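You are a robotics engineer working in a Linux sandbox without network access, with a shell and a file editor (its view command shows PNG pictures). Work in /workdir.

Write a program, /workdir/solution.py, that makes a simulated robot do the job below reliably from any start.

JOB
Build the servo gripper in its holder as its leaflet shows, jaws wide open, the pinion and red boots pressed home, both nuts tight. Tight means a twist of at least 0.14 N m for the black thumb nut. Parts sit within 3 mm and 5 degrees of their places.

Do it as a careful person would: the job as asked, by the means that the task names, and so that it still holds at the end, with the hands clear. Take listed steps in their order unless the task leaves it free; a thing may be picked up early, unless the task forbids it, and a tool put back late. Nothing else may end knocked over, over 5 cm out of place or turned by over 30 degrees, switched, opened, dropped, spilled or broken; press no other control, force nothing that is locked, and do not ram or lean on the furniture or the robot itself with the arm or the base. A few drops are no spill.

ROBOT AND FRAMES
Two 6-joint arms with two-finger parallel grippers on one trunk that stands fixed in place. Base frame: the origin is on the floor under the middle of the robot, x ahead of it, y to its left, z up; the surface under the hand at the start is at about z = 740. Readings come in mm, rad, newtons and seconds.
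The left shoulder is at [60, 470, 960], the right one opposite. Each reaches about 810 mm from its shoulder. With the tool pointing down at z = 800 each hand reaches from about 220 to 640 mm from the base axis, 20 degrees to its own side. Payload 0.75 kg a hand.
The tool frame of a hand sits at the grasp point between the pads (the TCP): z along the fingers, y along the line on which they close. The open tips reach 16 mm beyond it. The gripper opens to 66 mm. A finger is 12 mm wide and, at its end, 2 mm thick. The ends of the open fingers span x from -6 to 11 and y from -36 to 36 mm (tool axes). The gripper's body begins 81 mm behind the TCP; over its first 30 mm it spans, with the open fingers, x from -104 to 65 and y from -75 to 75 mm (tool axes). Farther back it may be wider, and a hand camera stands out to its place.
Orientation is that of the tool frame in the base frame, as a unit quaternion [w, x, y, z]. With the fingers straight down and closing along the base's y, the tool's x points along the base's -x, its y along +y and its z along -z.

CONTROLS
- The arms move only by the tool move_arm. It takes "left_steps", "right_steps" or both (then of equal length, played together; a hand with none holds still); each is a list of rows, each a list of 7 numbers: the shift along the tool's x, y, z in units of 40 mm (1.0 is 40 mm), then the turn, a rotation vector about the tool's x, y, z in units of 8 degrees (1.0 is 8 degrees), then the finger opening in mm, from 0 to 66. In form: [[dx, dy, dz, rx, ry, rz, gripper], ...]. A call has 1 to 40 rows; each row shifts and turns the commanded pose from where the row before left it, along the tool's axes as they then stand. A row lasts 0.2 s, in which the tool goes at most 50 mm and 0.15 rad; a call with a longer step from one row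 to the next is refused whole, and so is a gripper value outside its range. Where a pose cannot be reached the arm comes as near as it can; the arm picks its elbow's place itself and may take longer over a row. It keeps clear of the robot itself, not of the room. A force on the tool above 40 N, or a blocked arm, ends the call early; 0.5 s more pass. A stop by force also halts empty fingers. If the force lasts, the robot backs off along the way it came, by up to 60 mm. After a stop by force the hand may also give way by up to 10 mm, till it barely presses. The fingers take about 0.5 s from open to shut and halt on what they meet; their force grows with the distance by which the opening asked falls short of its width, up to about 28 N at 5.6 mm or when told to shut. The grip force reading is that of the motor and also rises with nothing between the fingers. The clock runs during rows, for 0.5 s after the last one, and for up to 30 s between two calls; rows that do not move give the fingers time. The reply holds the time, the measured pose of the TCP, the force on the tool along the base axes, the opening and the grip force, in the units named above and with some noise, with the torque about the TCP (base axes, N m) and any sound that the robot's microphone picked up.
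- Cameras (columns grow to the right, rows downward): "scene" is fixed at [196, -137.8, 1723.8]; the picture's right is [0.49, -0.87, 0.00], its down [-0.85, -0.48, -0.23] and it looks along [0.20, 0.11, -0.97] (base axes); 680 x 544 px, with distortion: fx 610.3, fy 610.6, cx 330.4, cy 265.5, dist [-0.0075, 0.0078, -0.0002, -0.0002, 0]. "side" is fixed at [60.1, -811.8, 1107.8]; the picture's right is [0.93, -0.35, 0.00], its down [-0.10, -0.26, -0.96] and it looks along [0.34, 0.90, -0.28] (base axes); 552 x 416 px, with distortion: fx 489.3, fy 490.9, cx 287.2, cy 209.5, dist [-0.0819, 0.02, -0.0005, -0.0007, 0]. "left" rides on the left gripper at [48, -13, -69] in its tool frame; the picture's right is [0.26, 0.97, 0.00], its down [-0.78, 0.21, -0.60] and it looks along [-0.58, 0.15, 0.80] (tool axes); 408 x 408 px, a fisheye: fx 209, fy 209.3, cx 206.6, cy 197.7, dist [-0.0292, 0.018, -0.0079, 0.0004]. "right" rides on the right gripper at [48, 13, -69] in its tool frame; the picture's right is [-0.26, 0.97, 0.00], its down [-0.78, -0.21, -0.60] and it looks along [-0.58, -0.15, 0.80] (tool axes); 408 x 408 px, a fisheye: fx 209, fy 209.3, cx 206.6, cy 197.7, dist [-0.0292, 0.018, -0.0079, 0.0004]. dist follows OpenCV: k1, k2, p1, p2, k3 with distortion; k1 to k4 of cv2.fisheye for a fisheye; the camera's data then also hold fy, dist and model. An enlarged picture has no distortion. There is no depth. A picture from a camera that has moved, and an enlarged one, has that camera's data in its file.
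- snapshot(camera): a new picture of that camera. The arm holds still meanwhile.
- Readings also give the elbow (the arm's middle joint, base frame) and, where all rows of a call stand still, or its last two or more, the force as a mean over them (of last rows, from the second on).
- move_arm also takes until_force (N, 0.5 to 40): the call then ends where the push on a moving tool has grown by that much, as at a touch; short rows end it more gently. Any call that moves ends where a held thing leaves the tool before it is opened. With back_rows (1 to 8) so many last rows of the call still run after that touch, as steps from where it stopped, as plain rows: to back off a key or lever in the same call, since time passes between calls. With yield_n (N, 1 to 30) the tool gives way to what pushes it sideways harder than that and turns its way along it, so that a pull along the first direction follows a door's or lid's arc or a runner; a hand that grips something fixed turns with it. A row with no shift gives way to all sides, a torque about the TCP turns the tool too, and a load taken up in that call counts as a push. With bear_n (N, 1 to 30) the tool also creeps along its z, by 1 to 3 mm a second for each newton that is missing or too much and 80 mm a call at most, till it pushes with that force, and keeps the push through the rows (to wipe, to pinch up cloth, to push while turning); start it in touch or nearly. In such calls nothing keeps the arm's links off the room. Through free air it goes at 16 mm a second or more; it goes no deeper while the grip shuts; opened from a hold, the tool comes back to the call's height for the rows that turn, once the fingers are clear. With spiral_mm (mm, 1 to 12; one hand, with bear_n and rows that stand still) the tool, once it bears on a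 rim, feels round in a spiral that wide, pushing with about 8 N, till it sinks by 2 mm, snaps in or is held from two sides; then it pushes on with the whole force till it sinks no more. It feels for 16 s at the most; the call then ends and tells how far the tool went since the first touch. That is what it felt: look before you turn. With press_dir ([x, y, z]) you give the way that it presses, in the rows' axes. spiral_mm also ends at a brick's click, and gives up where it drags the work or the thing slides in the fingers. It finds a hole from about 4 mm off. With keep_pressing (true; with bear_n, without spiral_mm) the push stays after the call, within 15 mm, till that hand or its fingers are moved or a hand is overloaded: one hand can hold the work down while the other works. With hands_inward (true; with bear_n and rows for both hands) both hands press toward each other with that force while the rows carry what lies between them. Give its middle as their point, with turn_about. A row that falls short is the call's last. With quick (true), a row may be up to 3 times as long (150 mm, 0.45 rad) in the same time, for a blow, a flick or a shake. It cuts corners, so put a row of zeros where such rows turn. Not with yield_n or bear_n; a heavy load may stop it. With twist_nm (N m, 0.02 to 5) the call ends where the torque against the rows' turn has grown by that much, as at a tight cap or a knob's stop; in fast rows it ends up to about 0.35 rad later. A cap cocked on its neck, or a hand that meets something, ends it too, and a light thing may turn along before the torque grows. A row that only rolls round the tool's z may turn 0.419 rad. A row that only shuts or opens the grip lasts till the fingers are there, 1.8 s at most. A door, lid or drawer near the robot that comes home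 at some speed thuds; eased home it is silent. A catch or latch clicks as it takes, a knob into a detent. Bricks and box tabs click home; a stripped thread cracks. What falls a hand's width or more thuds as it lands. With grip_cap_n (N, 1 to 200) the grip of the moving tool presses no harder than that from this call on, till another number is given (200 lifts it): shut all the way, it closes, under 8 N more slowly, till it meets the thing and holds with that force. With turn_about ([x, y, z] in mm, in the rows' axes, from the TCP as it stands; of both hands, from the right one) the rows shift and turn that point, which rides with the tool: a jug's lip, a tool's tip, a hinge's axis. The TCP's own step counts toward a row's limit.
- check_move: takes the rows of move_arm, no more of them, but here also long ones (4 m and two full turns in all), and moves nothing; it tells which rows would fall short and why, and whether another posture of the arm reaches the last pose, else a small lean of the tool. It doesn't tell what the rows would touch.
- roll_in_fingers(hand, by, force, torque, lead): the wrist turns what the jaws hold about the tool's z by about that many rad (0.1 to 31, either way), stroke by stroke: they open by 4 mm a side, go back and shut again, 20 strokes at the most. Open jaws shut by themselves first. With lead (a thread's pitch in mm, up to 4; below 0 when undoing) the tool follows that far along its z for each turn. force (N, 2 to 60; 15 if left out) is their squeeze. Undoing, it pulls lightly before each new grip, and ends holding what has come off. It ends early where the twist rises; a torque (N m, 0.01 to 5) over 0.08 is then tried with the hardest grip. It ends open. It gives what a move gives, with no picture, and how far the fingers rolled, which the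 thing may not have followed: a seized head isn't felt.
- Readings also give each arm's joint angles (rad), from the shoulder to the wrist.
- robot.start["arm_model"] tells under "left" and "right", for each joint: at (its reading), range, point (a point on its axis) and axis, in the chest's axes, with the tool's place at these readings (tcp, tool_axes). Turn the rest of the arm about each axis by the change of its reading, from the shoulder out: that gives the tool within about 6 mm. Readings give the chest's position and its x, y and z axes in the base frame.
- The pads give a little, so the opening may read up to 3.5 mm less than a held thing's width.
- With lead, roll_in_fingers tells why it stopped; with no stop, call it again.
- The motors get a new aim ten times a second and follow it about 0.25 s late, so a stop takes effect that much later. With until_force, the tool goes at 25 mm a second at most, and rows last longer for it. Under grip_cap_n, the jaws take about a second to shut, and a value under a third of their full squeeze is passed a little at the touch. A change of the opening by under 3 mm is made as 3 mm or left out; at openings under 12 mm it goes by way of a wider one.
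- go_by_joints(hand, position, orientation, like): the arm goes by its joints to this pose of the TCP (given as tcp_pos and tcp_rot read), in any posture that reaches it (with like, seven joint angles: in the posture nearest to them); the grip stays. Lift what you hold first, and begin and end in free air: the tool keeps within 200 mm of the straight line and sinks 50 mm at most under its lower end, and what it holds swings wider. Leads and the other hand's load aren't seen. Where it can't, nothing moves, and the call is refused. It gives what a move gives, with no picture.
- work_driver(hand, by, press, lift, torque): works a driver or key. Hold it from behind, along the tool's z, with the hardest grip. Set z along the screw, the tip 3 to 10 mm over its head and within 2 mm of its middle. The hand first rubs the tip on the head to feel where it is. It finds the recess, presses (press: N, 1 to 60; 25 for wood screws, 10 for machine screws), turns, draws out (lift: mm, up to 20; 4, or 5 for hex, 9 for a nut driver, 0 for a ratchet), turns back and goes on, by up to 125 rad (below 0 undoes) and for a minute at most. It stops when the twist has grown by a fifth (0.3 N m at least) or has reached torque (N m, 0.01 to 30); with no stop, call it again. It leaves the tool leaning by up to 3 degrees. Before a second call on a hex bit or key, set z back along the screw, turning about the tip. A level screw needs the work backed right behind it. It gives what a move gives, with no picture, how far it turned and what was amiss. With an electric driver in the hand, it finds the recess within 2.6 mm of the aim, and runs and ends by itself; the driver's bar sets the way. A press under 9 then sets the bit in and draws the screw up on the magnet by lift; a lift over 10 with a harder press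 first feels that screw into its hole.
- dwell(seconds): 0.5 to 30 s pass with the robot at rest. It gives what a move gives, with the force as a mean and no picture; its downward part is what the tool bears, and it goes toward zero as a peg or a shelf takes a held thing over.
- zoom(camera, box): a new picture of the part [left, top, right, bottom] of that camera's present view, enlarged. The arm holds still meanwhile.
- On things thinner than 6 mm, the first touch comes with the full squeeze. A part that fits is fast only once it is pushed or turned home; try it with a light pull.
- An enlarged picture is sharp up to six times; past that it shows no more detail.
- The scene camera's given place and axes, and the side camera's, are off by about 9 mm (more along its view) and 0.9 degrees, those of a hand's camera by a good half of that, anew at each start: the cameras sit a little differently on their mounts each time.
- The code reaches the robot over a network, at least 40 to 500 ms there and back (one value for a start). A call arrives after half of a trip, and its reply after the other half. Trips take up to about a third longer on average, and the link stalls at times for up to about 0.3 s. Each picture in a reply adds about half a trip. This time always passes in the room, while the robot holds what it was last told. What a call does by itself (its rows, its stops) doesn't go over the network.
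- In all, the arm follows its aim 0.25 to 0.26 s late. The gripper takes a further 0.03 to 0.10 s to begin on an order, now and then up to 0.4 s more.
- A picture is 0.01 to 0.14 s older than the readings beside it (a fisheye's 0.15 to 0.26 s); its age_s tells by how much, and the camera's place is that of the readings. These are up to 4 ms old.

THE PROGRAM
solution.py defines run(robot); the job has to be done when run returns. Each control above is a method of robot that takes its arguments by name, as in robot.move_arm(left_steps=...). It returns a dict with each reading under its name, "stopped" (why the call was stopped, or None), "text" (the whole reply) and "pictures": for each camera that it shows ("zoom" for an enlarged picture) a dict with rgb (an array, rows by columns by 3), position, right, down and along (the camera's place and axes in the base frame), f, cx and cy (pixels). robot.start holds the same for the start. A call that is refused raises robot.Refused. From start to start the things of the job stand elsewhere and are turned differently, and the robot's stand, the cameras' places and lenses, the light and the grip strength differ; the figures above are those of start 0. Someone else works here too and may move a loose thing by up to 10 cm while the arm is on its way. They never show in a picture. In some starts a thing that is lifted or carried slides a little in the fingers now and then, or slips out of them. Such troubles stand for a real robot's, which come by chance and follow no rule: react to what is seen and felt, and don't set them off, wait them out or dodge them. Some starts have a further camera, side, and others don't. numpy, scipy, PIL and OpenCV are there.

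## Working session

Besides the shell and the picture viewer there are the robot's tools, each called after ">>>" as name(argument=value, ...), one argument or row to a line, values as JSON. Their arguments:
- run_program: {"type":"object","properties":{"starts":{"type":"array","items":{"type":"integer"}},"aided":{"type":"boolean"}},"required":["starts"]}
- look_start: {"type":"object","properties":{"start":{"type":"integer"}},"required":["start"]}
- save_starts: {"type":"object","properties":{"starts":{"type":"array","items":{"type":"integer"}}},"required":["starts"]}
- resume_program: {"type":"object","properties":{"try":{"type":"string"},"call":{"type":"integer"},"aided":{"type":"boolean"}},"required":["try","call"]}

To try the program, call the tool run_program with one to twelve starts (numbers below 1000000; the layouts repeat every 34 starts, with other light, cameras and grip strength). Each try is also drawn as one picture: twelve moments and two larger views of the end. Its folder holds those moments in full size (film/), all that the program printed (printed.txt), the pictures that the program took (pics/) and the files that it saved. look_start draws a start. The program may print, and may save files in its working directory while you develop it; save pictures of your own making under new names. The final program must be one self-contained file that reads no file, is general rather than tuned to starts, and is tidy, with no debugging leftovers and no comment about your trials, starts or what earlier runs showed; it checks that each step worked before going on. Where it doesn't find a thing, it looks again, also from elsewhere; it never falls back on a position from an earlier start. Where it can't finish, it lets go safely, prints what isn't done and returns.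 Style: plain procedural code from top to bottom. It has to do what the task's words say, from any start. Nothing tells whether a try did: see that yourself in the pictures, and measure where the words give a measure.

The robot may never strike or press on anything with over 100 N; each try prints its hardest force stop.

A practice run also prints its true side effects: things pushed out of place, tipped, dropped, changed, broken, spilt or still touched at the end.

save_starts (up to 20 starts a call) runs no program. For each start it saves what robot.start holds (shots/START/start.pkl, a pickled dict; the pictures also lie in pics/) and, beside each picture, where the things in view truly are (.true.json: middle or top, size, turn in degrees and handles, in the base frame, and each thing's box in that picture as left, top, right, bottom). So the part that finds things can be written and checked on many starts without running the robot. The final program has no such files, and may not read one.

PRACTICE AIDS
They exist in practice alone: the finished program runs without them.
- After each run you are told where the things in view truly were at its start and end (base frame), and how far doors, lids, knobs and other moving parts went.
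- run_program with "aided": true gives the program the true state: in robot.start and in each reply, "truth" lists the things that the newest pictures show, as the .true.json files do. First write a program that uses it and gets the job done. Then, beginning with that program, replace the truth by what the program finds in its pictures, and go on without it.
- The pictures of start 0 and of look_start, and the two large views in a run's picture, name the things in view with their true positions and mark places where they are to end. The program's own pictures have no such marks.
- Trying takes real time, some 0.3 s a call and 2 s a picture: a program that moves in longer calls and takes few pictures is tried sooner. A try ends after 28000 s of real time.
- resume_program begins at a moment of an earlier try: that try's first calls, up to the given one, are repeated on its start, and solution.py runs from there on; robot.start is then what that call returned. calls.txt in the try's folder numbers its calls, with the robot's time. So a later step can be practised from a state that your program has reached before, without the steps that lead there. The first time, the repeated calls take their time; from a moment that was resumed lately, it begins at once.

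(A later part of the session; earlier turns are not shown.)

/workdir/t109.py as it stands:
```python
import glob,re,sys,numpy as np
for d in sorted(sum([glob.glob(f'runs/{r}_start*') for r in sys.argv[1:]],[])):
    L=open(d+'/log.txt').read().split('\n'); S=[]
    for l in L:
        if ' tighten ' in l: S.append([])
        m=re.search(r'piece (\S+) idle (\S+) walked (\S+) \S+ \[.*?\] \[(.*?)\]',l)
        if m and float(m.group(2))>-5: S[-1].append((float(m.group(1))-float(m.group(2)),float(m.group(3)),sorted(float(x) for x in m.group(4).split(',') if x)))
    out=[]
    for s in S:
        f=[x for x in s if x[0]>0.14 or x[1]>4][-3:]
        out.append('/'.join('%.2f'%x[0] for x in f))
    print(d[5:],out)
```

>>> run_program(
  starts=[497,498,499,500,501,502,503,504,505,506,508,509],
  aided=true,
)

```text
start 497: the program ran to its end; ended at 1372 s after 891 calls; force stops 0; side effects: none; picture: runs/056_start497/film.png
truly, at the start (base frame, mm): gripper servo middle [530.0, -218.0, 761.0], turned -172.0 degrees; guide plate middle [575.0, 67.0, 746.0], turned 87.0 degrees; gripper cover middle [588.0, -143.0, 744.0], turned -29.0 degrees; rack jaw middle [345.0, -193.0, 765.0], turned -52.0 degrees; rack jaw middle [339.0, -94.0, 765.0], turned 94.0 degrees; pinion middle [388.0, -13.0, 752.0], turned -23.0 degrees; finger boot middle [482.0, 42.0, 749.0], turned -165.0 degrees; black thumb nut middle [391.0, 34.0, 748.0], turned 94.0 degrees; finger boot middle [279.0, -146.0, 749.0], turned 86.0 degrees; black thumb nut middle [432.0, -149.0, 748.0], turned 135.0 degrees; yellow gear motor middle [405.0, -325.0, 751.0], turned -90.0 degrees; battery middle [328.0, -325.0, 747.0], turned -86.0 degrees; battery middle [286.0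, -325.0, 747.0], turned -93.0 degrees; rover wheel middle [406.0, -405.0, 771.0], turned 0.0 degrees; gripper housing middle [485.0, -55.0, 778.0], turned -90.0 degrees; bumper middle [303.0, -435.0, 749.0], turned -96.0 degrees
truly, at the end (base frame, mm): gripper servo middle [485.0, -65.0, 769.0], turned -90.0 degrees; guide plate middle [486.0, -55.0, 792.0], turned 90.0 degrees; gripper cover middle [485.0, -55.0, 802.0], turned -91.0 degrees; rack jaw middle [480.0, -39.0, 814.0], turned 90.0 degrees; rack jaw middle [492.0, -69.0, 814.0], turned -90.0 degrees; pinion middle [485.0, -55.0, 798.0], turned -16.0 degrees; finger boot middle [485.0, -14.0, 831.0], turned 90.0 degrees; black thumb nut middle [452.0, -55.0, 814.0], turned 161.0 degrees; finger boot middle [486.0, -94.0, 831.0], turned -90.0 degrees; black thumb nut middle [518.0, -55.0, 814.0], turned 155.0 degrees; bumper middle [303.0, -435.0, 749.0], turned -96.0 degrees; spacer sleeve middle [310.0, -520.0, 754.0], turned 90.0 degrees; rover wheel middle [406.0, -405.0, 771.0], turned 0.0 degrees; spacer sleeve middle [316.0, -570.0, 754.0], turned 90.0 degrees; spacer sleeve middle [310.0, -620.0, 754.0], turned 90.0 degrees; battery middle [286.0, -325.0, 747.0], turned -93.0 degrees
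The gripper is built.

start 498: the program ran to its end; ended at 1654 s after 917 calls; force stops 0; side effects: none; picture: runs/056_start498/film.png
truly, at the start (base frame, mm): gripper servo middle [431.0, 212.0, 761.0], turned 97.0 degrees; guide plate middle [572.0, 213.0, 746.0], turned -109.0 degrees; gripper cover middle [519.0, -30.0, 744.0], turned -57.0 degrees; rack jaw middle [377.0, -47.0, 765.0], turned 52.0 degrees; rack jaw middle [339.0, 207.0, 765.0], turned 45.0 degrees; pinion middle [480.0, 204.0, 752.0], turned 137.0 degrees; finger boot middle [398.0, 66.0, 749.0], turned -60.0 degrees; black thumb nut middle [335.0, 103.0, 748.0], turned 178.0 degrees; finger boot middle [305.0, -92.0, 749.0], turned -154.0 degrees; black thumb nut middle [585.0, 103.0, 748.0], turned -84.0 degrees; gripper housing middle [485.0, 95.0, 778.0], turned -90.0 degrees; battery middle [286.0, -175.0, 747.0], turned -93.0 degrees; battery middle [328.0, -175.0, 747.0], turned -86.0 degrees; yellow gear motor middle [405.0, -175.0, 751.0], turned -90.0 degrees; rover wheel middle [406.0, -255.0, 771.0], turned 0.0 degrees; bumper middle [303.0, -285.0, 749.0], turned -96.0 degrees
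truly, at the end (base frame, mm): gripper servo middle [485.0, 85.0, 769.0], turned -90.0 degrees; guide plate middle [485.0, 95.0, 792.0], turned -90.0 degrees; gripper cover middle [484.0, 95.0, 802.0], turned 90.0 degrees; rack jaw middle [479.0, 110.0, 814.0], turned 90.0 degrees; rack jaw middle [491.0, 81.0, 814.0], turned -90.0 degrees; pinion middle [485.0, 95.0, 798.0], turned 45.0 degrees; finger boot middle [485.0, 135.0, 831.0], turned 89.0 degrees; black thumb nut middle [518.0, 95.0, 814.0], turned 129.0 degrees; finger boot middle [485.0, 56.0, 831.0], turned -90.0 degrees; black thumb nut middle [452.0, 95.0, 814.0], turned -30.0 degrees; spacer sleeve middle [310.0, -470.0, 754.0], turned 90.0 degrees; spacer sleeve middle [316.0, -420.0, 754.0], turned 90.0 degrees; spacer sleeve middle [310.0, -370.0, 754.0], turned 90.0 degrees; rover chassis middle [480.0, -420.0, 780.0], turned -90.0 degrees; bumper middle [303.0, -285.0, 749.0], turned -96.0 degrees; rover wheel middle [406.0, -255.0, 771.0], turned 0.0 degrees
The gripper is built.

start 499: the program ran to its end; ended at 1906 s after 1015 calls; force stops 0; side effects: none; picture: runs/056_start499/film.png
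truly, at the start (base frame, mm): gripper servo middle [569.0, -59.0, 761.0], turned 55.0 degrees; guide plate middle [493.0, 182.0, 746.0], turned -101.0 degrees; gripper cover middle [350.0, -139.0, 744.0], turned 52.0 degrees; rack jaw middle [363.0, -5.0, 765.0], turned 170.0 degrees; rack jaw middle [273.0, 135.0, 765.0], turned -63.0 degrees; pinion middle [447.0, -134.0, 752.0], turned -38.0 degrees; finger boot middle [577.0, 148.0, 749.0], turned -155.0 degrees; black thumb nut middle [307.0, 51.0, 748.0], turned 61.0 degrees; finger boot middle [372.0, 72.0, 749.0], turned -158.0 degrees; black thumb nut middle [404.0, -55.0, 748.0], turned 51.0 degrees; battery middle [286.0, -225.0, 747.0], turned -93.0 degrees; battery middle [328.0, -225.0, 747.0], turned -86.0 degrees; gripper housing middle [485.0, 45.0, 778.0], turned -90.0 degrees; yellow gear motor middle [405.0, -225.0, 751.0], turned -90.0 degrees; rover wheel middle [406.0, -305.0, 771.0], turned 0.0 degrees; bumper middle [303.0, -335.0, 749.0], turned -96.0 degrees
truly, at the end (base frame, mm): gripper servo middle [485.0, 35.0, 769.0], turned -90.0 degrees; guide plate middle [485.0, 45.0, 792.0], turned -89.0 degrees; gripper cover middle [484.0, 45.0, 802.0], turned 90.0 degrees; rack jaw middle [491.0, 30.0, 814.0], turned -89.0 degrees; rack jaw middle [479.0, 60.0, 814.0], turned 91.0 degrees; pinion middle [485.0, 45.0, 798.0], turned 15.0 degrees; finger boot middle [485.0, 85.0, 831.0], turned 91.0 degrees; black thumb nut middle [518.0, 45.0, 814.0], turned -90.0 degrees; finger boot middle [485.0, 5.0, 831.0], turned 91.0 degrees; black thumb nut middle [452.0, 45.0, 814.0], turned 91.0 degrees; spacer sleeve middle [316.0, -470.0, 754.0], turned 90.0 degrees; spacer sleeve middle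 [310.0, -420.0, 754.0], turned 90.0 degrees; spacer sleeve middle [310.0, -520.0, 754.0], turned 90.0 degrees; bumper middle [303.0, -335.0, 749.0], turned -96.0 degrees; rover chassis middle [480.0, -470.0, 780.0], turned -90.0 degrees; rover wheel middle [406.0, -305.0, 771.0], turned 0.0 degrees
The gripper is built.

start 500: the program ran to its end; ended at 1499 s after 904 calls; force stops 0; side effects: none; picture: runs/056_start500/film.png
truly, at the start (base frame, mm): gripper servo middle [485.0, -112.0, 761.0], turned 80.0 degrees; guide plate middle [554.0, 165.0, 746.0], turned -25.0 degrees; gripper cover middle [369.0, -82.0, 744.0], turned -167.0 degrees; rack jaw middle [390.0, 147.0, 765.0], turned 5.0 degrees; rack jaw middle [340.0, 48.0, 765.0], turned 43.0 degrees; pinion middle [277.0, 132.0, 752.0], turned 164.0 degrees; finger boot middle [324.0, 145.0, 749.0], turned -150.0 degrees; black thumb nut middle [296.0, -27.0, 748.0], turned -24.0 degrees; finger boot middle [586.0, -53.0, 749.0], turned -18.0 degrees; black thumb nut middle [575.0, 68.0, 748.0], turned -179.0 degrees; gripper housing middle [485.0, 45.0, 778.0], turned -90.0 degrees; battery middle [328.0, -225.0, 747.0], turned -86.0 degrees; battery middle [286.0, -225.0, 747.0], turned -93.0 degrees; yellow gear motor middle [405.0, -225.0, 751.0], turned -90.0 degrees; rover wheel middle [406.0, -305.0, 771.0], turned 0.0 degrees; bumper middle [303.0, -335.0, 749.0], turned -96.0 degrees
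truly, at the end (base frame, mm): gripper servo middle [485.0, 35.0, 769.0], turned -90.0 degrees; guide plate middle [485.0, 45.0, 792.0], turned -90.0 degrees; gripper cover middle [484.0, 45.0, 802.0], turned -90.0 degrees; rack jaw middle [479.0, 61.0, 814.0], turned 90.0 degrees; rack jaw middle [491.0, 32.0, 814.0], turned -90.0 degrees; pinion middle [485.0, 45.0, 798.0], turned -150.0 degrees; finger boot middle [485.0, 7.0, 831.0], turned 90.0 degrees; black thumb nut middle [518.0, 45.0, 814.0], turned -29.0 degrees; finger boot middle [485.0, 86.0, 831.0], turned 91.0 degrees; black thumb nut middle [452.0, 45.0, 814.0], turned -105.0 degrees; spacer sleeve middle [316.0, -470.0, 754.0], turned 90.0 degrees; spacer sleeve middle [310.0, -520.0, 754.0], turned 90.0 degrees; spacer sleeve middle [310.0, -420.0, 754.0], turned 90.0 degrees; bumper middle [303.0, -335.0, 749.0], turned -96.0 degrees; rover chassis middle [480.0, -470.0, 780.0], turned -90.0 degrees; rover wheel middle [406.0, -305.0, 771.0], turned 0.0 degrees
The gripper is built.

start 501: the program ran to its end; ended at 1525 s after 875 calls; force stops 0; side effects: none; picture: runs/056_start501/film.png
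truly, at the start (base frame, mm): gripper servo middle [410.0, 102.0, 761.0], turned -72.0 degrees; guide plate middle [532.0, 234.0, 746.0], turned 11.0 degrees; gripper cover middle [351.0, 12.0, 744.0], turned 61.0 degrees; rack jaw middle [421.0, 256.0, 765.0], turned -71.0 degrees; rack jaw middle [288.0, 168.0, 765.0], turned 37.0 degrees; pinion middle [389.0, -101.0, 752.0], turned 17.0 degrees; finger boot middle [446.0, -114.0, 749.0], turned -144.0 degrees; black thumb nut middle [387.0, 183.0, 748.0], turned 170.0 degrees; finger boot middle [362.0, 103.0, 749.0], turned 74.0 degrees; black thumb nut middle [346.0, 255.0, 748.0], turned 151.0 degrees; battery middle [286.0, -175.0, 747.0], turned -93.0 degrees; battery middle [328.0, -175.0, 747.0], turned -86.0 degrees; yellow gear motor middle [405.0, -175.0, 751.0], turned -90.0 degrees; rover wheel middle [406.0, -255.0, 771.0], turned 0.0 degrees; gripper housing middle [485.0, 95.0, 778.0], turned -90.0 degrees; bumper middle [303.0, -285.0, 749.0], turned -96.0 degrees
truly, at the end (base frame, mm): gripper servo middle [486.0, 85.0, 769.0], turned -90.0 degrees; guide plate middle [486.0, 95.0, 792.0], turned 91.0 degrees; gripper cover middle [485.0, 95.0, 802.0], turned 90.0 degrees; rack jaw middle [492.0, 80.0, 814.0], turned -89.0 degrees; rack jaw middle [479.0, 110.0, 814.0], turned 91.0 degrees; pinion middle [486.0, 95.0, 798.0], turned -30.0 degrees; finger boot middle [485.0, 135.0, 831.0], turned 91.0 degrees; black thumb nut middle [518.0, 95.0, 814.0], turned 149.0 degrees; finger boot middle [486.0, 55.0, 831.0], turned 91.0 degrees; black thumb nut middle [452.0, 95.0, 814.0], turned 162.0 degrees; spacer sleeve middle [310.0, -470.0, 754.0], turned 90.0 degrees; spacer sleeve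 middle [316.0, -420.0, 754.0], turned 90.0 degrees; spacer sleeve middle [310.0, -370.0, 754.0], turned 90.0 degrees; rover chassis middle [480.0, -420.0, 780.0], turned -90.0 degrees; bumper middle [303.0, -285.0, 749.0], turned -96.0 degrees; rover wheel middle [406.0, -255.0, 771.0], turned 0.0 degrees
The gripper is built.

start 502: the program ran to its end; ended at 1559 s after 1035 calls; force stops 0; side effects: none; picture: runs/056_start502/film.png
truly, at the start (base frame, mm): gripper servo middle [632.0, -168.0, 761.0], turned -171.0 degrees; guide plate middle [522.0, 118.0, 746.0], turned -80.0 degrees; gripper cover middle [432.0, -109.0, 744.0], turned -115.0 degrees; rack jaw middle [320.0, 47.0, 765.0], turned 159.0 degrees; rack jaw middle [336.0, -85.0, 765.0], turned -80.0 degrees; pinion middle [396.0, 16.0, 752.0], turned 86.0 degrees; finger boot middle [345.0, 127.0, 749.0], turned -165.0 degrees; black thumb nut middle [604.0, -100.0, 748.0], turned 170.0 degrees; finger boot middle [338.0, -169.0, 749.0], turned -139.0 degrees; black thumb nut middle [628.0, 15.0, 748.0], turned -116.0 degrees; rover wheel middle [456.0, -355.0, 771.0], turned 0.0 degrees; yellow gear motor middle [455.0, -275.0, 751.0], turned -90.0 degrees; battery middle [378.0, -275.0, 747.0], turned -86.0 degrees; battery middle [336.0, -275.0, 747.0], turned -93.0 degrees; bumper middle [353.0, -385.0, 749.0], turned -96.0 degrees; spacer sleeve middle [360.0, -470.0, 754.0], turned 90.0 degrees
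truly, at the end (base frame, mm): gripper servo middle [535.0, -15.0, 769.0], turned -90.0 degrees; guide plate middle [535.0, -5.0, 792.0], turned -90.0 degrees; gripper cover middle [534.0, -5.0, 802.0], turned -90.0 degrees; rack jaw middle [529.0, 9.0, 814.0], turned 90.0 degrees; rack jaw middle [542.0, -21.0, 814.0], turned -89.0 degrees; pinion middle [535.0, -5.0, 798.0], turned 16.0 degrees; finger boot middle [535.0, 34.0, 831.0], turned 90.0 degrees; black thumb nut middle [568.0, -5.0, 814.0], turned 135.0 degrees; finger boot middle [536.0, -46.0, 831.0], turned -89.0 degrees; black thumb nut middle [502.0, -5.0, 814.0], turned -173.0 degrees; spacer sleeve middle [360.0, -470.0, 754.0], turned 90.0 degrees; spacer sleeve middle [366.0, -520.0, 754.0], turned 90.0 degrees; bumper middle [353.0, -385.0, 749.0], turned -96.0 degrees; spacer sleeve middle [360.0, -570.0, 754.0], turned 90.0 degrees; rover wheel middle [456.0, -355.0, 771.0], turned 0.0 degrees; battery middle [336.0, -275.0, 747.0], turned -93.0 degrees
The gripper is built.

start 503: the program ran to its end; ended at 1471 s after 873 calls; force stops 0; side effects: none; picture: runs/056_start503/film.png
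truly, at the start (base frame, mm): gripper servo middle [524.0, -99.0, 761.0], turned 71.0 degrees; guide plate middle [556.0, 158.0, 746.0], turned -11.0 degrees; gripper cover middle [374.0, -111.0, 744.0], turned 167.0 degrees; rack jaw middle [401.0, 183.0, 765.0], turned 114.0 degrees; rack jaw middle [333.0, 61.0, 765.0], turned 81.0 degrees; pinion middle [277.0, -53.0, 752.0], turned -141.0 degrees; finger boot middle [275.0, 151.0, 749.0], turned 112.0 degrees; black thumb nut middle [343.0, 180.0, 748.0], turned -37.0 degrees; finger boot middle [474.0, -92.0, 749.0], turned 111.0 degrees; black thumb nut middle [600.0, -134.0, 748.0], turned 156.0 degrees; battery middle [328.0, -225.0, 747.0], turned -86.0 degrees; battery middle [286.0, -225.0, 747.0], turned -93.0 degrees; yellow gear motor middle [405.0, -225.0, 751.0], turned -90.0 degrees; rover wheel middle [406.0, -305.0, 771.0], turned 0.0 degrees; bumper middle [303.0, -335.0, 749.0], turned -96.0 degrees; gripper housing middle [485.0, 45.0, 778.0], turned -90.0 degrees
truly, at the end (base frame, mm): gripper servo middle [485.0, 35.0, 769.0], turned -90.0 degrees; guide plate middle [486.0, 46.0, 792.0], turned -90.0 degrees; gripper cover middle [485.0, 45.0, 802.0], turned -90.0 degrees; rack jaw middle [479.0, 61.0, 814.0], turned 91.0 degrees; rack jaw middle [492.0, 32.0, 814.0], turned -90.0 degrees; pinion middle [485.0, 45.0, 798.0], turned -44.0 degrees; finger boot middle [486.0, 6.0, 831.0], turned -90.0 degrees; black thumb nut middle [518.0, 45.0, 814.0], turned 2.0 degrees; finger boot middle [485.0, 86.0, 831.0], turned 91.0 degrees; black thumb nut middle [452.0, 45.0, 814.0], turned -173.0 degrees; spacer sleeve middle [316.0, -470.0, 754.0], turned 90.0 degrees; spacer sleeve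 middle [310.0, -420.0, 754.0], turned 90.0 degrees; spacer sleeve middle [310.0, -520.0, 754.0], turned 90.0 degrees; bumper middle [303.0, -335.0, 749.0], turned -96.0 degrees; rover chassis middle [480.0, -470.0, 780.0], turned -90.0 degrees; rover wheel middle [406.0, -305.0, 771.0], turned 0.0 degrees
The gripper is built.

start 504: the program ran to its end; ended at 1577 s after 1016 calls; force stops 0; side effects: none; picture: runs/056_start504/film.png
truly, at the start (base frame, mm): gripper servo middle [584.0, -175.0, 761.0], turned 54.0 degrees; guide plate middle [547.0, 135.0, 746.0], turned -10.0 degrees; gripper cover middle [437.0, -89.0, 744.0], turned -89.0 degrees; rack jaw middle [410.0, 22.0, 765.0], turned -156.0 degrees; rack jaw middle [325.0, 5.0, 765.0], turned 16.0 degrees; pinion middle [627.0, -36.0, 752.0], turned -167.0 degrees; finger boot middle [432.0, 131.0, 749.0], turned -174.0 degrees; black thumb nut middle [646.0, -93.0, 748.0], turned 94.0 degrees; finger boot middle [318.0, 156.0, 749.0], turned -127.0 degrees; black thumb nut middle [585.0, -99.0, 748.0], turned 35.0 degrees; battery middle [378.0, -275.0, 747.0], turned -86.0 degrees; battery middle [336.0, -275.0, 747.0], turned -93.0 degrees; yellow gear motor middle [455.0, -275.0, 751.0], turned -90.0 degrees; rover wheel middle [456.0, -355.0, 771.0], turned 0.0 degrees; bumper middle [353.0, -385.0, 749.0], turned -96.0 degrees; gripper housing middle [535.0, -5.0, 778.0], turned -90.0 degrees
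truly, at the end (base frame, mm): gripper servo middle [535.0, -15.0, 769.0], turned -90.0 degrees; guide plate middle [536.0, -5.0, 792.0], turned -90.0 degrees; gripper cover middle [535.0, -5.0, 802.0], turned -91.0 degrees; rack jaw middle [530.0, 10.0, 814.0], turned 90.0 degrees; rack jaw middle [541.0, -20.0, 814.0], turned -90.0 degrees; pinion middle [535.0, -5.0, 798.0], turned 180.0 degrees; finger boot middle [536.0, 35.0, 831.0], turned 90.0 degrees; black thumb nut middle [502.0, -5.0, 814.0], turned 55.0 degrees; finger boot middle [535.0, -45.0, 831.0], turned 90.0 degrees; black thumb nut middle [568.0, -5.0, 814.0], turned -27.0 degrees; spacer sleeve middle [360.0, -470.0, 754.0], turned 90.0 degrees; spacer sleeve middle [366.0, -520.0, 754.0], turned 90.0 degrees; spacer sleeve middle [360.0, -570.0, 754.0], turned 90.0 degrees; bumper middle [353.0, -385.0, 749.0], turned -96.0 degrees; rover wheel middle [456.0, -355.0, 771.0], turned 0.0 degrees; battery middle [336.0, -275.0, 747.0], turned -93.0 degrees
The gripper is built.

start 505: the program ran to its end; ended at 1231 s after 893 calls; force stops 0; side effects: none; picture: runs/056_start505/film.png
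truly, at the start (base frame, mm): gripper servo middle [290.0, -248.0, 761.0], turned 162.0 degrees; guide plate middle [506.0, 92.0, 746.0], turned 95.0 degrees; gripper cover middle [374.0, -187.0, 744.0], turned 88.0 degrees; rack jaw middle [368.0, 69.0, 765.0], turned -143.0 degrees; rack jaw middle [339.0, -94.0, 765.0], turned 9.0 degrees; pinion middle [592.0, 92.0, 752.0], turned 47.0 degrees; finger boot middle [538.0, -152.0, 749.0], turned 180.0 degrees; black thumb nut middle [476.0, -158.0, 748.0], turned -102.0 degrees; finger boot middle [309.0, -19.0, 749.0], turned 121.0 degrees; black thumb nut middle [373.0, -22.0, 748.0], turned -68.0 degrees; rover wheel middle [406.0, -405.0, 771.0], turned 0.0 degrees; yellow gear motor middle [405.0, -325.0, 751.0], turned -90.0 degrees; gripper housing middle [485.0, -55.0, 778.0], turned -90.0 degrees; controller deck middle [546.0, -346.0, 750.0], turned -93.0 degrees; battery middle [328.0, -325.0, 747.0], turned -86.0 degrees; bumper middle [303.0, -435.0, 749.0], turned -96.0 degrees
truly, at the end (base frame, mm): gripper servo middle [485.0, -65.0, 769.0], turned -90.0 degrees; guide plate middle [485.0, -55.0, 792.0], turned 90.0 degrees; gripper cover middle [484.0, -55.0, 802.0], turned 90.0 degrees; rack jaw middle [479.0, -40.0, 814.0], turned 90.0 degrees; rack jaw middle [491.0, -70.0, 814.0], turned -90.0 degrees; pinion middle [485.0, -55.0, 798.0], turned 1.0 degrees; finger boot middle [484.0, -15.0, 831.0], turned 90.0 degrees; black thumb nut middle [452.0, -55.0, 814.0], turned -126.0 degrees; finger boot middle [485.0, -95.0, 831.0], turned -89.0 degrees; black thumb nut middle [518.0, -55.0, 814.0], turned -109.0 degrees; spacer sleeve middle [310.0, -520.0, 754.0], turned 90.0 degrees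; bumper middle [303.0, -435.0, 749.0], turned -96.0 degrees; rover wheel middle [406.0, -405.0, 771.0], turned 0.0 degrees; spacer sleeve middle [316.0, -570.0, 754.0], turned 90.0 degrees; spacer sleeve middle [310.0, -620.0, 754.0], turned 90.0 degrees; battery middle [286.0, -325.0, 747.0], turned -93.0 degrees
The gripper is built.

start 506: the program ran to its end; ended at 1375 s after 919 calls; force stops 0; side effects: none; picture: runs/056_start506/film.png
truly, at the start (base frame, mm): gripper servo middle [583.0, 43.0, 761.0], turned -104.0 degrees; guide plate middle [499.0, 180.0, 746.0], turned -82.0 degrees; gripper cover middle [470.0, -133.0, 744.0], turned -74.0 degrees; rack jaw middle [367.0, 79.0, 765.0], turned -73.0 degrees; rack jaw middle [405.0, 180.0, 765.0], turned 66.0 degrees; pinion middle [327.0, 9.0, 752.0], turned -20.0 degrees; finger boot middle [311.0, -79.0, 749.0], turned 59.0 degrees; black thumb nut middle [285.0, 31.0, 748.0], turned -87.0 degrees; finger boot middle [554.0, -71.0, 749.0], turned 166.0 degrees; black thumb nut middle [342.0, 197.0, 748.0], turned 159.0 degrees; battery middle [328.0, -225.0, 747.0], turned -86.0 degrees; battery middle [286.0, -225.0, 747.0], turned -93.0 degrees; yellow gear motor middle [405.0, -225.0, 751.0], turned -90.0 degrees; rover wheel middle [406.0, -305.0, 771.0], turned 0.0 degrees; gripper housing middle [485.0, 45.0, 778.0], turned -90.0 degrees; bumper middle [303.0, -335.0, 749.0], turned -96.0 degrees
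truly, at the end (base frame, mm): gripper servo middle [485.0, 36.0, 769.0], turned -90.0 degrees; guide plate middle [485.0, 46.0, 792.0], turned -90.0 degrees; gripper cover middle [484.0, 45.0, 802.0], turned -90.0 degrees; rack jaw middle [479.0, 61.0, 814.0], turned 90.0 degrees; rack jaw middle [491.0, 31.0, 814.0], turned -89.0 degrees; pinion middle [485.0, 46.0, 798.0], turned -15.0 degrees; finger boot middle [485.0, 6.0, 831.0], turned -89.0 degrees; black thumb nut middle [518.0, 45.0, 814.0], turned 35.0 degrees; finger boot middle [484.0, 86.0, 831.0], turned 90.0 degrees; black thumb nut middle [452.0, 45.0, 814.0], turned -177.0 degrees; spacer sleeve middle [316.0, -470.0, 754.0], turned 90.0 degrees; spacer sleeve middle [310.0, -420.0, 754.0], turned 90.0 degrees; spacer sleeve middle [310.0, -520.0, 754.0], turned 90.0 degrees; bumper middle [303.0, -335.0, 749.0], turned -96.0 degrees; rover chassis middle [480.0, -470.0, 780.0], turned -90.0 degrees; rover wheel middle [406.0, -305.0, 771.0], turned 0.0 degrees
The gripper is built.

start 508: the program ran to its end; ended at 766 s after 486 calls; force stops 0; side effects: none; picture: runs/056_start508/film.png
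truly, at the start (base frame, mm): gripper servo middle [332.0, 89.0, 761.0], turned 83.0 degrees; guide plate middle [533.0, 206.0, 746.0], turned -176.0 degrees; gripper cover middle [456.0, -41.0, 744.0], turned 81.0 degrees; rack jaw middle [547.0, -17.0, 765.0], turned 138.0 degrees; rack jaw middle [365.0, 233.0, 765.0], turned -77.0 degrees; pinion middle [451.0, 217.0, 752.0], turned 9.0 degrees; finger boot middle [558.0, 125.0, 749.0], turned 111.0 degrees; black thumb nut middle [278.0, -29.0, 748.0], turned 25.0 degrees; finger boot middle [565.0, -97.0, 749.0], turned -145.0 degrees; black thumb nut middle [247.0, 98.0, 748.0], turned 101.0 degrees; battery middle [328.0, -175.0, 747.0], turned -86.0 degrees; yellow gear motor middle [405.0, -175.0, 751.0], turned -90.0 degrees; battery middle [286.0, -175.0, 747.0], turned -93.0 degrees; rover wheel middle [406.0, -255.0, 771.0], turned 0.0 degrees; gripper housing middle [485.0, 95.0, 778.0], turned -90.0 degrees; bumper middle [303.0, -285.0, 749.0], turned -96.0 degrees
truly, at the end (base frame, mm): gripper servo middle [486.0, 85.0, 769.0], turned 90.0 degrees; guide plate middle [486.0, 94.0, 795.0], turned -90.0 degrees; gripper cover middle [456.0, -41.0, 744.0], turned 81.0 degrees; rack jaw middle [547.0, -17.0, 765.0], turned 138.0 degrees; rack jaw middle [365.0, 233.0, 765.0], turned -77.0 degrees; pinion middle [451.0, 217.0, 752.0], turned 9.0 degrees; finger boot middle [294.0, 215.0, 749.0], turned -122.0 degrees; black thumb nut middle [278.0, -29.0, 748.0], turned 25.0 degrees; finger boot middle [565.0, -97.0, 749.0], turned -145.0 degrees; black thumb nut middle [247.0, 98.0, 748.0], turned 101.0 degrees; spacer sleeve middle [310.0, -470.0, 754.0], turned 90.0 degrees; spacer sleeve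 middle [316.0, -420.0, 754.0], turned 90.0 degrees; spacer sleeve middle [310.0, -370.0, 754.0], turned 90.0 degrees; rover chassis middle [480.0, -420.0, 780.0], turned -90.0 degrees; bumper middle [303.0, -285.0, 749.0], turned -96.0 degrees; rover wheel middle [406.0, -255.0, 771.0], turned 0.0 degrees
not built in: plate, pinion, rack, rack, cover, nut, nut, boot, boot

start 509: the program ran to its end; ended at 2385 s after 948 calls; force stops 0; side effects: none; picture: runs/056_start509/film.png
truly, at the start (base frame, mm): gripper servo middle [472.0, 202.0, 761.0], turned 50.0 degrees; guide plate middle [611.0, 182.0, 746.0], turned -75.0 degrees; gripper cover middle [399.0, 174.0, 744.0], turned 180.0 degrees; rack jaw middle [403.0, 45.0, 765.0], turned -10.0 degrees; rack jaw middle [467.0, -103.0, 765.0], turned -119.0 degrees; pinion middle [384.0, -80.0, 752.0], turned -108.0 degrees; finger boot middle [595.0, -109.0, 749.0], turned 179.0 degrees; black thumb nut middle [634.0, 34.0, 748.0], turned 121.0 degrees; finger boot middle [340.0, 37.0, 749.0], turned -104.0 degrees; black thumb nut middle [382.0, -37.0, 748.0], turned -179.0 degrees; battery middle [336.0, -225.0, 747.0], turned -93.0 degrees; battery middle [378.0, -225.0, 747.0], turned -86.0 degrees; yellow gear motor middle [455.0, -225.0, 751.0], turned -90.0 degrees; gripper housing middle [535.0, 45.0, 778.0], turned -90.0 degrees; rover wheel middle [456.0, -305.0, 771.0], turned 0.0 degrees; bumper middle [353.0, -335.0, 749.0], turned -96.0 degrees
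truly, at the end (base frame, mm): gripper servo middle [535.0, 35.0, 769.0], turned -90.0 degrees; guide plate middle [536.0, 44.0, 792.0], turned -90.0 degrees; gripper cover middle [399.0, 174.0, 744.0], turned 180.0 degrees; rack jaw middle [541.0, 29.0, 814.0], turned -91.0 degrees; rack jaw middle [298.0, -193.0, 765.0], turned 90.0 degrees; pinion middle [535.0, 45.0, 798.0], turned -105.0 degrees; finger boot middle [595.0, -109.0, 749.0], turned 179.0 degrees; black thumb nut middle [320.0, -15.0, 748.0], turned 76.0 degrees; finger boot middle [340.0, 37.0, 749.0], turned -104.0 degrees; black thumb nut middle [382.0, -37.0, 748.0], turned -179.0 degrees; spacer sleeve middle [366.0, -470.0, 754.0], turned 90.0 degrees; spacer sleeve middle [360.0, -420.0, 754.0], turned 90.0 degrees; spacer sleeve middle [360.0, -520.0, 754.0], turned 90.0 degrees; bumper middle [353.0, -335.0, 749.0], turned -96.0 degrees; rover wheel middle [456.0, -305.0, 771.0], turned 0.0 degrees; rover chassis middle [530.0, -470.0, 780.0], turned -90.0 degrees
not built in: rack, cover, nut, nut, boot, boot
```

```bash
cd /workdir; cp -r src src_056; grep -E "servo|STEP|FAILED|SLIPPED|pocket" runs/056_start508/log.txt | cut -c1-330 | head -40
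```

```text
18 36 pocket [0.49 0.53 0.58 0.56 0.53 0.39]
32 68 pocket [0.43 0.38 0.33 0.54 0.43 0.38]
35 75 candidates servo [('0.68', array([330., 86.])), ('0.51', array([404., -263.])), ('0.49', array([210., -106.])), ('0.37', array([207., 235.]))]
36 75 examine servo False [('1.87', array([327.6, 84.3, 741.3, -0.1, 0.1, 83.2])), ('1.62', array([327.7, 84.3, 740.5, -0.1, -0.1, -96.7])), ('0.64', array([330.8, 85.1, 739. , 0.1, 0.1, 113.5]))]
37 75 examine servo False [('0.60', array([396.6, -268.6, 738.9, -0. , -0.1, 159.1])), ('0.58', array([396.6, -268.6, 738.8, 0. , -0. , -20.9])), ('0.56', array([405.2, -269. , 738.9, 0. , 0. , 16.1]))]
38 75 examine servo False [('0.78', array([210.5, -109.8, 738.9, 0.2, -0.2, -90.1])), ('0.77', array([210.5, -109.8, 739. , -0.2, -0.2, 89.9])), ('0.33', array([211. , -114.3, 738.9, 0. , 0.1, 59.9]))]
42 86 cross servo 2 [('3.98', array([328. , 84.3, 739.2, 0.1, -0.1, 83.3])), ('3.15', array([328. , 84.3, 739.2, -0.2, 0.2, -96.7])), ('1.38', array([332. , 84.6, 739.1, 3.7, -0.3, 53.1]))] [([332.0, 89.0, 761.0], 83.0, 0, [740.0, 782.0])]
42 86 quarters servo ['3.26', '0.22', '2.34', '0.29']
100 188 plan servo part 0.0 seat 2.1 direct 2.1 best 2.1 left build at [0. 0. 31.] z [0. 0.09 -1. ] x [-0. 1. 0.09] None
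102 197 part servo True [-1.7 0.8 0. 0. 0. -0.3]
107 203 part servo True [0.2 -0.1 0. 0. 0. 0.2]
112 216 SLIPPED servo 0.0 [([494.0, 88.0, 790.0], -80.0, 43, [765.0, 816.0])]
118 225 candidates servo [('0.37', array([491., 98.])), ('0.34', array([498., 70.])), ('0.03', array([460., 82.])), ('0.03', array([496., 121.]))]
119 225 examine servo True [('1.03', array([463.7, 77.2, 804.1, -78. , 60.2, -57.3])), ('0.98', array([491.8, 85.2, 827.3, -26. , -113.8, 37.3])), ('0.91', array([483.4, 90.1, 833.5, 83.1, -107.2, 6.2]))]
120 225 examine servo True [('1.04', array([463.6, 77.6, 804.1, -78.3, 60.7, -57.8])), ('0.94', array([466.7, 78.9, 799.4, 29.7, 37.6, 97.3])), ('0.92', array([472.9, 65.3, 830.9, -70.1, 106.5, 63.1]))]
124 251 cross servo 2 [('2.20', array([476.6, 79.9, 772.7, 24.3, 39.4, 93. ])), ('2.02', array([473.7, 80.3, 760.9, -76.1, 61.2, -63.3])), ('1.83', array([477.7, 77.2, 768.9, -47.8, 18. , -89.3]))] [([494.0, 88.0, 790.0], -80.0, 43, [765.0, 816.0])]
124 251 quarters servo ['2.14', '0.78', '0.66', '0.70']
124 251 later servo (10, -6) 0.1
124 251 plan servo part 0.1 seat 2.1 direct inf best 8.3 left build at [0. 0. 34.] z [-0. -0.71 -0.71] x [-0. 0.71 -0.71] (1, array([320., 45., 738., 0., 0., -30.]))
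126 260 part servo False [-0.6 -0.8 -0.1 -1.6 1.8 -0.5]
131 265 part servo False [-0.2 -0.1 -0.1 -0.1 -0.4 -0.1]
145 285 part servo True [0.4 -0.4 0. 0. 0. 1. ]
150 292 part servo True [-0.4 -0.6 0. 0. 0. -0.1]
151 292 plan servo part 0.0 seat 2.1 direct 2.1 best 2.1 left build at [0. 0. 31.] z [0. 0.09 -1. ] x [-0. 1. 0.09] None
153 302 part servo True [0.8 0.7 0. 0. 0. -0.1]
158 307 part servo True [-0.2 0.2 0. 0. 0. -0.1]
191 341 built servo left found 0.58 n 247 [-0.2 0.1 0.6 -0.8 0.7 -0.2]
192 343 STEP servo [([486.0, 84.0, 769.0], 90.0, 0, [748.0, 790.0])] [([486.0, 94.0, 778.0], -90.0, 0, [744.0, 813.0])]
192 343 CHECKPOINT done servo cpu 85
```

```bash
cd /workdir; grep -E "STEP|FAILED|SLIPPED|plan |jaw |drag|built rack" runs/056_start509/log.txt | cut -c1-230 | head -60; python3 t109.py 056
```

```text
65 142 plan nut part inf seat 0.3 direct inf best inf left build at [0. 0. 8.] z [0. 0. -1.] x [-1. 0. -0.] None
65 142 drag nut 11.6 ('left', 'at [635. 27. 759.] z [0.44 -0.52 -0.73] x [0.47 -0.56 0.68]')
75 167 dragged [5.6 1.2 9.3] [18. -9. -8.]
87 191 plan nut part inf seat 0.3 direct inf best inf left build at [0. 0. 8.] z [0. 0. -1.] x [-1. 0. -0.] None
87 191 drag nut 13.5 ('left', 'at [634. 27. 758.] z [0.44 -0.52 -0.73] x [0.6 -0.44 0.67]')
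106 237 plan nut part inf seat 0.3 direct inf best inf left build at [0. 0. 8.] z [0. 0. -1.] x [-1. 0. -0.] None
106 237 drag nut 13.5 ('left', 'at [635. 28. 758.] z [0.44 -0.52 -0.73] x [0.6 -0.44 0.67]')
116 265 dragged [3.4 3.8 -2.3] [14. -8. -2.]
128 289 plan nut part 2.7 seat 0.3 direct 103.6 best 8.3 left build at [0. 0. 11.] z [0.57 0. -0.82] x [0.82 0. 0.57] (1, array([320. , -15. , 738.9, 0. , 0. , 0. ]))
155 338 plan servo part 0.0 seat 3.1 direct 6.1 best 6.1 left build at [0. 0. 32.] z [0. 0.34 -0.94] x [-0. 0.94 0.34] None
201 402 STEP servo [([536.0, 34.0, 769.0], -90.0, 0, [748.0, 790.0])] [([535.0, 45.0, 778.0], -90.0, 0, [744.0, 813.0])]
205 409 plan plate part 0.0 seat 1.7 direct 1.9 best 1.9 left build at [21. 0. 10.] z [-0.5 0. -0.87] x [-0.87 0. 0.5 ] None
248 466 STEP plate [([536.0, 45.0, 792.0], -91.0, 0, [785.0, 798.0])] [([535.0, 45.0, 778.0], -90.0, 0, [744.0, 813.0])]
251 473 plan pinion part 0.0 seat 0.5 direct 0.7 best 0.7 left build at [0. 0. 18.] z [0.42 0. -0.91] x [-0.91 0. -0.42] None
299 540 STEP pinion [([534.0, 46.0, 798.0], -105.0, 0, [785.0, 810.0])] [([535.0, 45.0, 778.0], -90.0, 0, [744.0, 813.0])]
302 547 plan rack part 0.0 seat 1.8 direct 2.6 best 2.6 left build at [0. 0. 27.] z [0.64 0. -0.77] x [0.77 0. 0.64] None
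302 547 plan rack part 0.0 seat 1.8 direct 2.9 best 2.9 right build at [0. 0. 27.] z [0. 0.64 -0.77] x [-0. 0.77 0.64] None
341 615 built rack left found 0.66 n 76 [0.7 -0.2 -0.2 0.2 0.3 0.1]
344 621 built rack scene found 0.71 n 150 [0.7 -0.3 -0. -0.3 0.2 0. ]
344 621 jaw 40.334319495009225 [([541.0, 29.0, 814.0], -91.0, 0, [789.0, 839.0]), ([467.0, -103.0, 765.0], -119.0, 0, [740.0, 790.0])] []
344 621 STEP rack [([541.0, 29.0, 814.0], -91.0, 0, [789.0, 839.0]), ([467.0, -103.0, 765.0], -119.0, 0, [740.0, 790.0])] []
346 621 plan rack part 0.0 seat 0.6 direct inf best 4.6 right build at [0. 0. 24.] z [0. 0. -1.] x [1. 0. 0.] (1, array([356. , -95. , 738.6, 0. , 0. , 90. ]))
372 671 plan rack part 0.0 seat 0.6 direct 0.6 best 0.6 left build at [0. 0. 26.] z [-0.5 0. -0.87] x [-0.87 0. 0.5 ] None
374 682 PICK FAILED rack [([541.0, 29.0, 814.0], -91.0, 0, [789.0, 839.0]), ([298.0, -193.0, 765.0], 90.0, 0, [740.0, 790.0])]
056_start497 ['0.22/0.20/0.19', '0.29/0.22/0.32', '0.28/0.15/0.24']
056_start498 ['0.16/0.16/0.27', '0.29/0.22/0.22', '0.22/0.15/0.21']
056_start499 ['0.20/0.20/0.19', '0.24/0.15/0.27', '0.29/0.25']
056_start500 ['0.20/0.20/0.20', '0.27/0.39/0.39', '0.22/0.38/0.26']
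056_start501 ['0.15/0.20/0.30', '0.42/0.27/0.27', '0.34/0.35']
056_start502 ['0.16/0.20/0.17', '-0.06/0.22/-0.07', '0.15']
056_start503 ['0.20/0.20/0.22', '0.48/0.34/0.32', '0.45/0.45']
056_start504 ['0.16/0.17/0.19', '0.16/0.15/0.27', '0.27/0.25']
056_start505 ['0.16/0.23/0.28', '0.25/0.26/0.26', '0.40/0.32']
056_start506 ['0.17/0.18/0.17', '0.20/0.16/0.22', '0.16/0.19/0.21']
056_start508 []
056_start509 []
```

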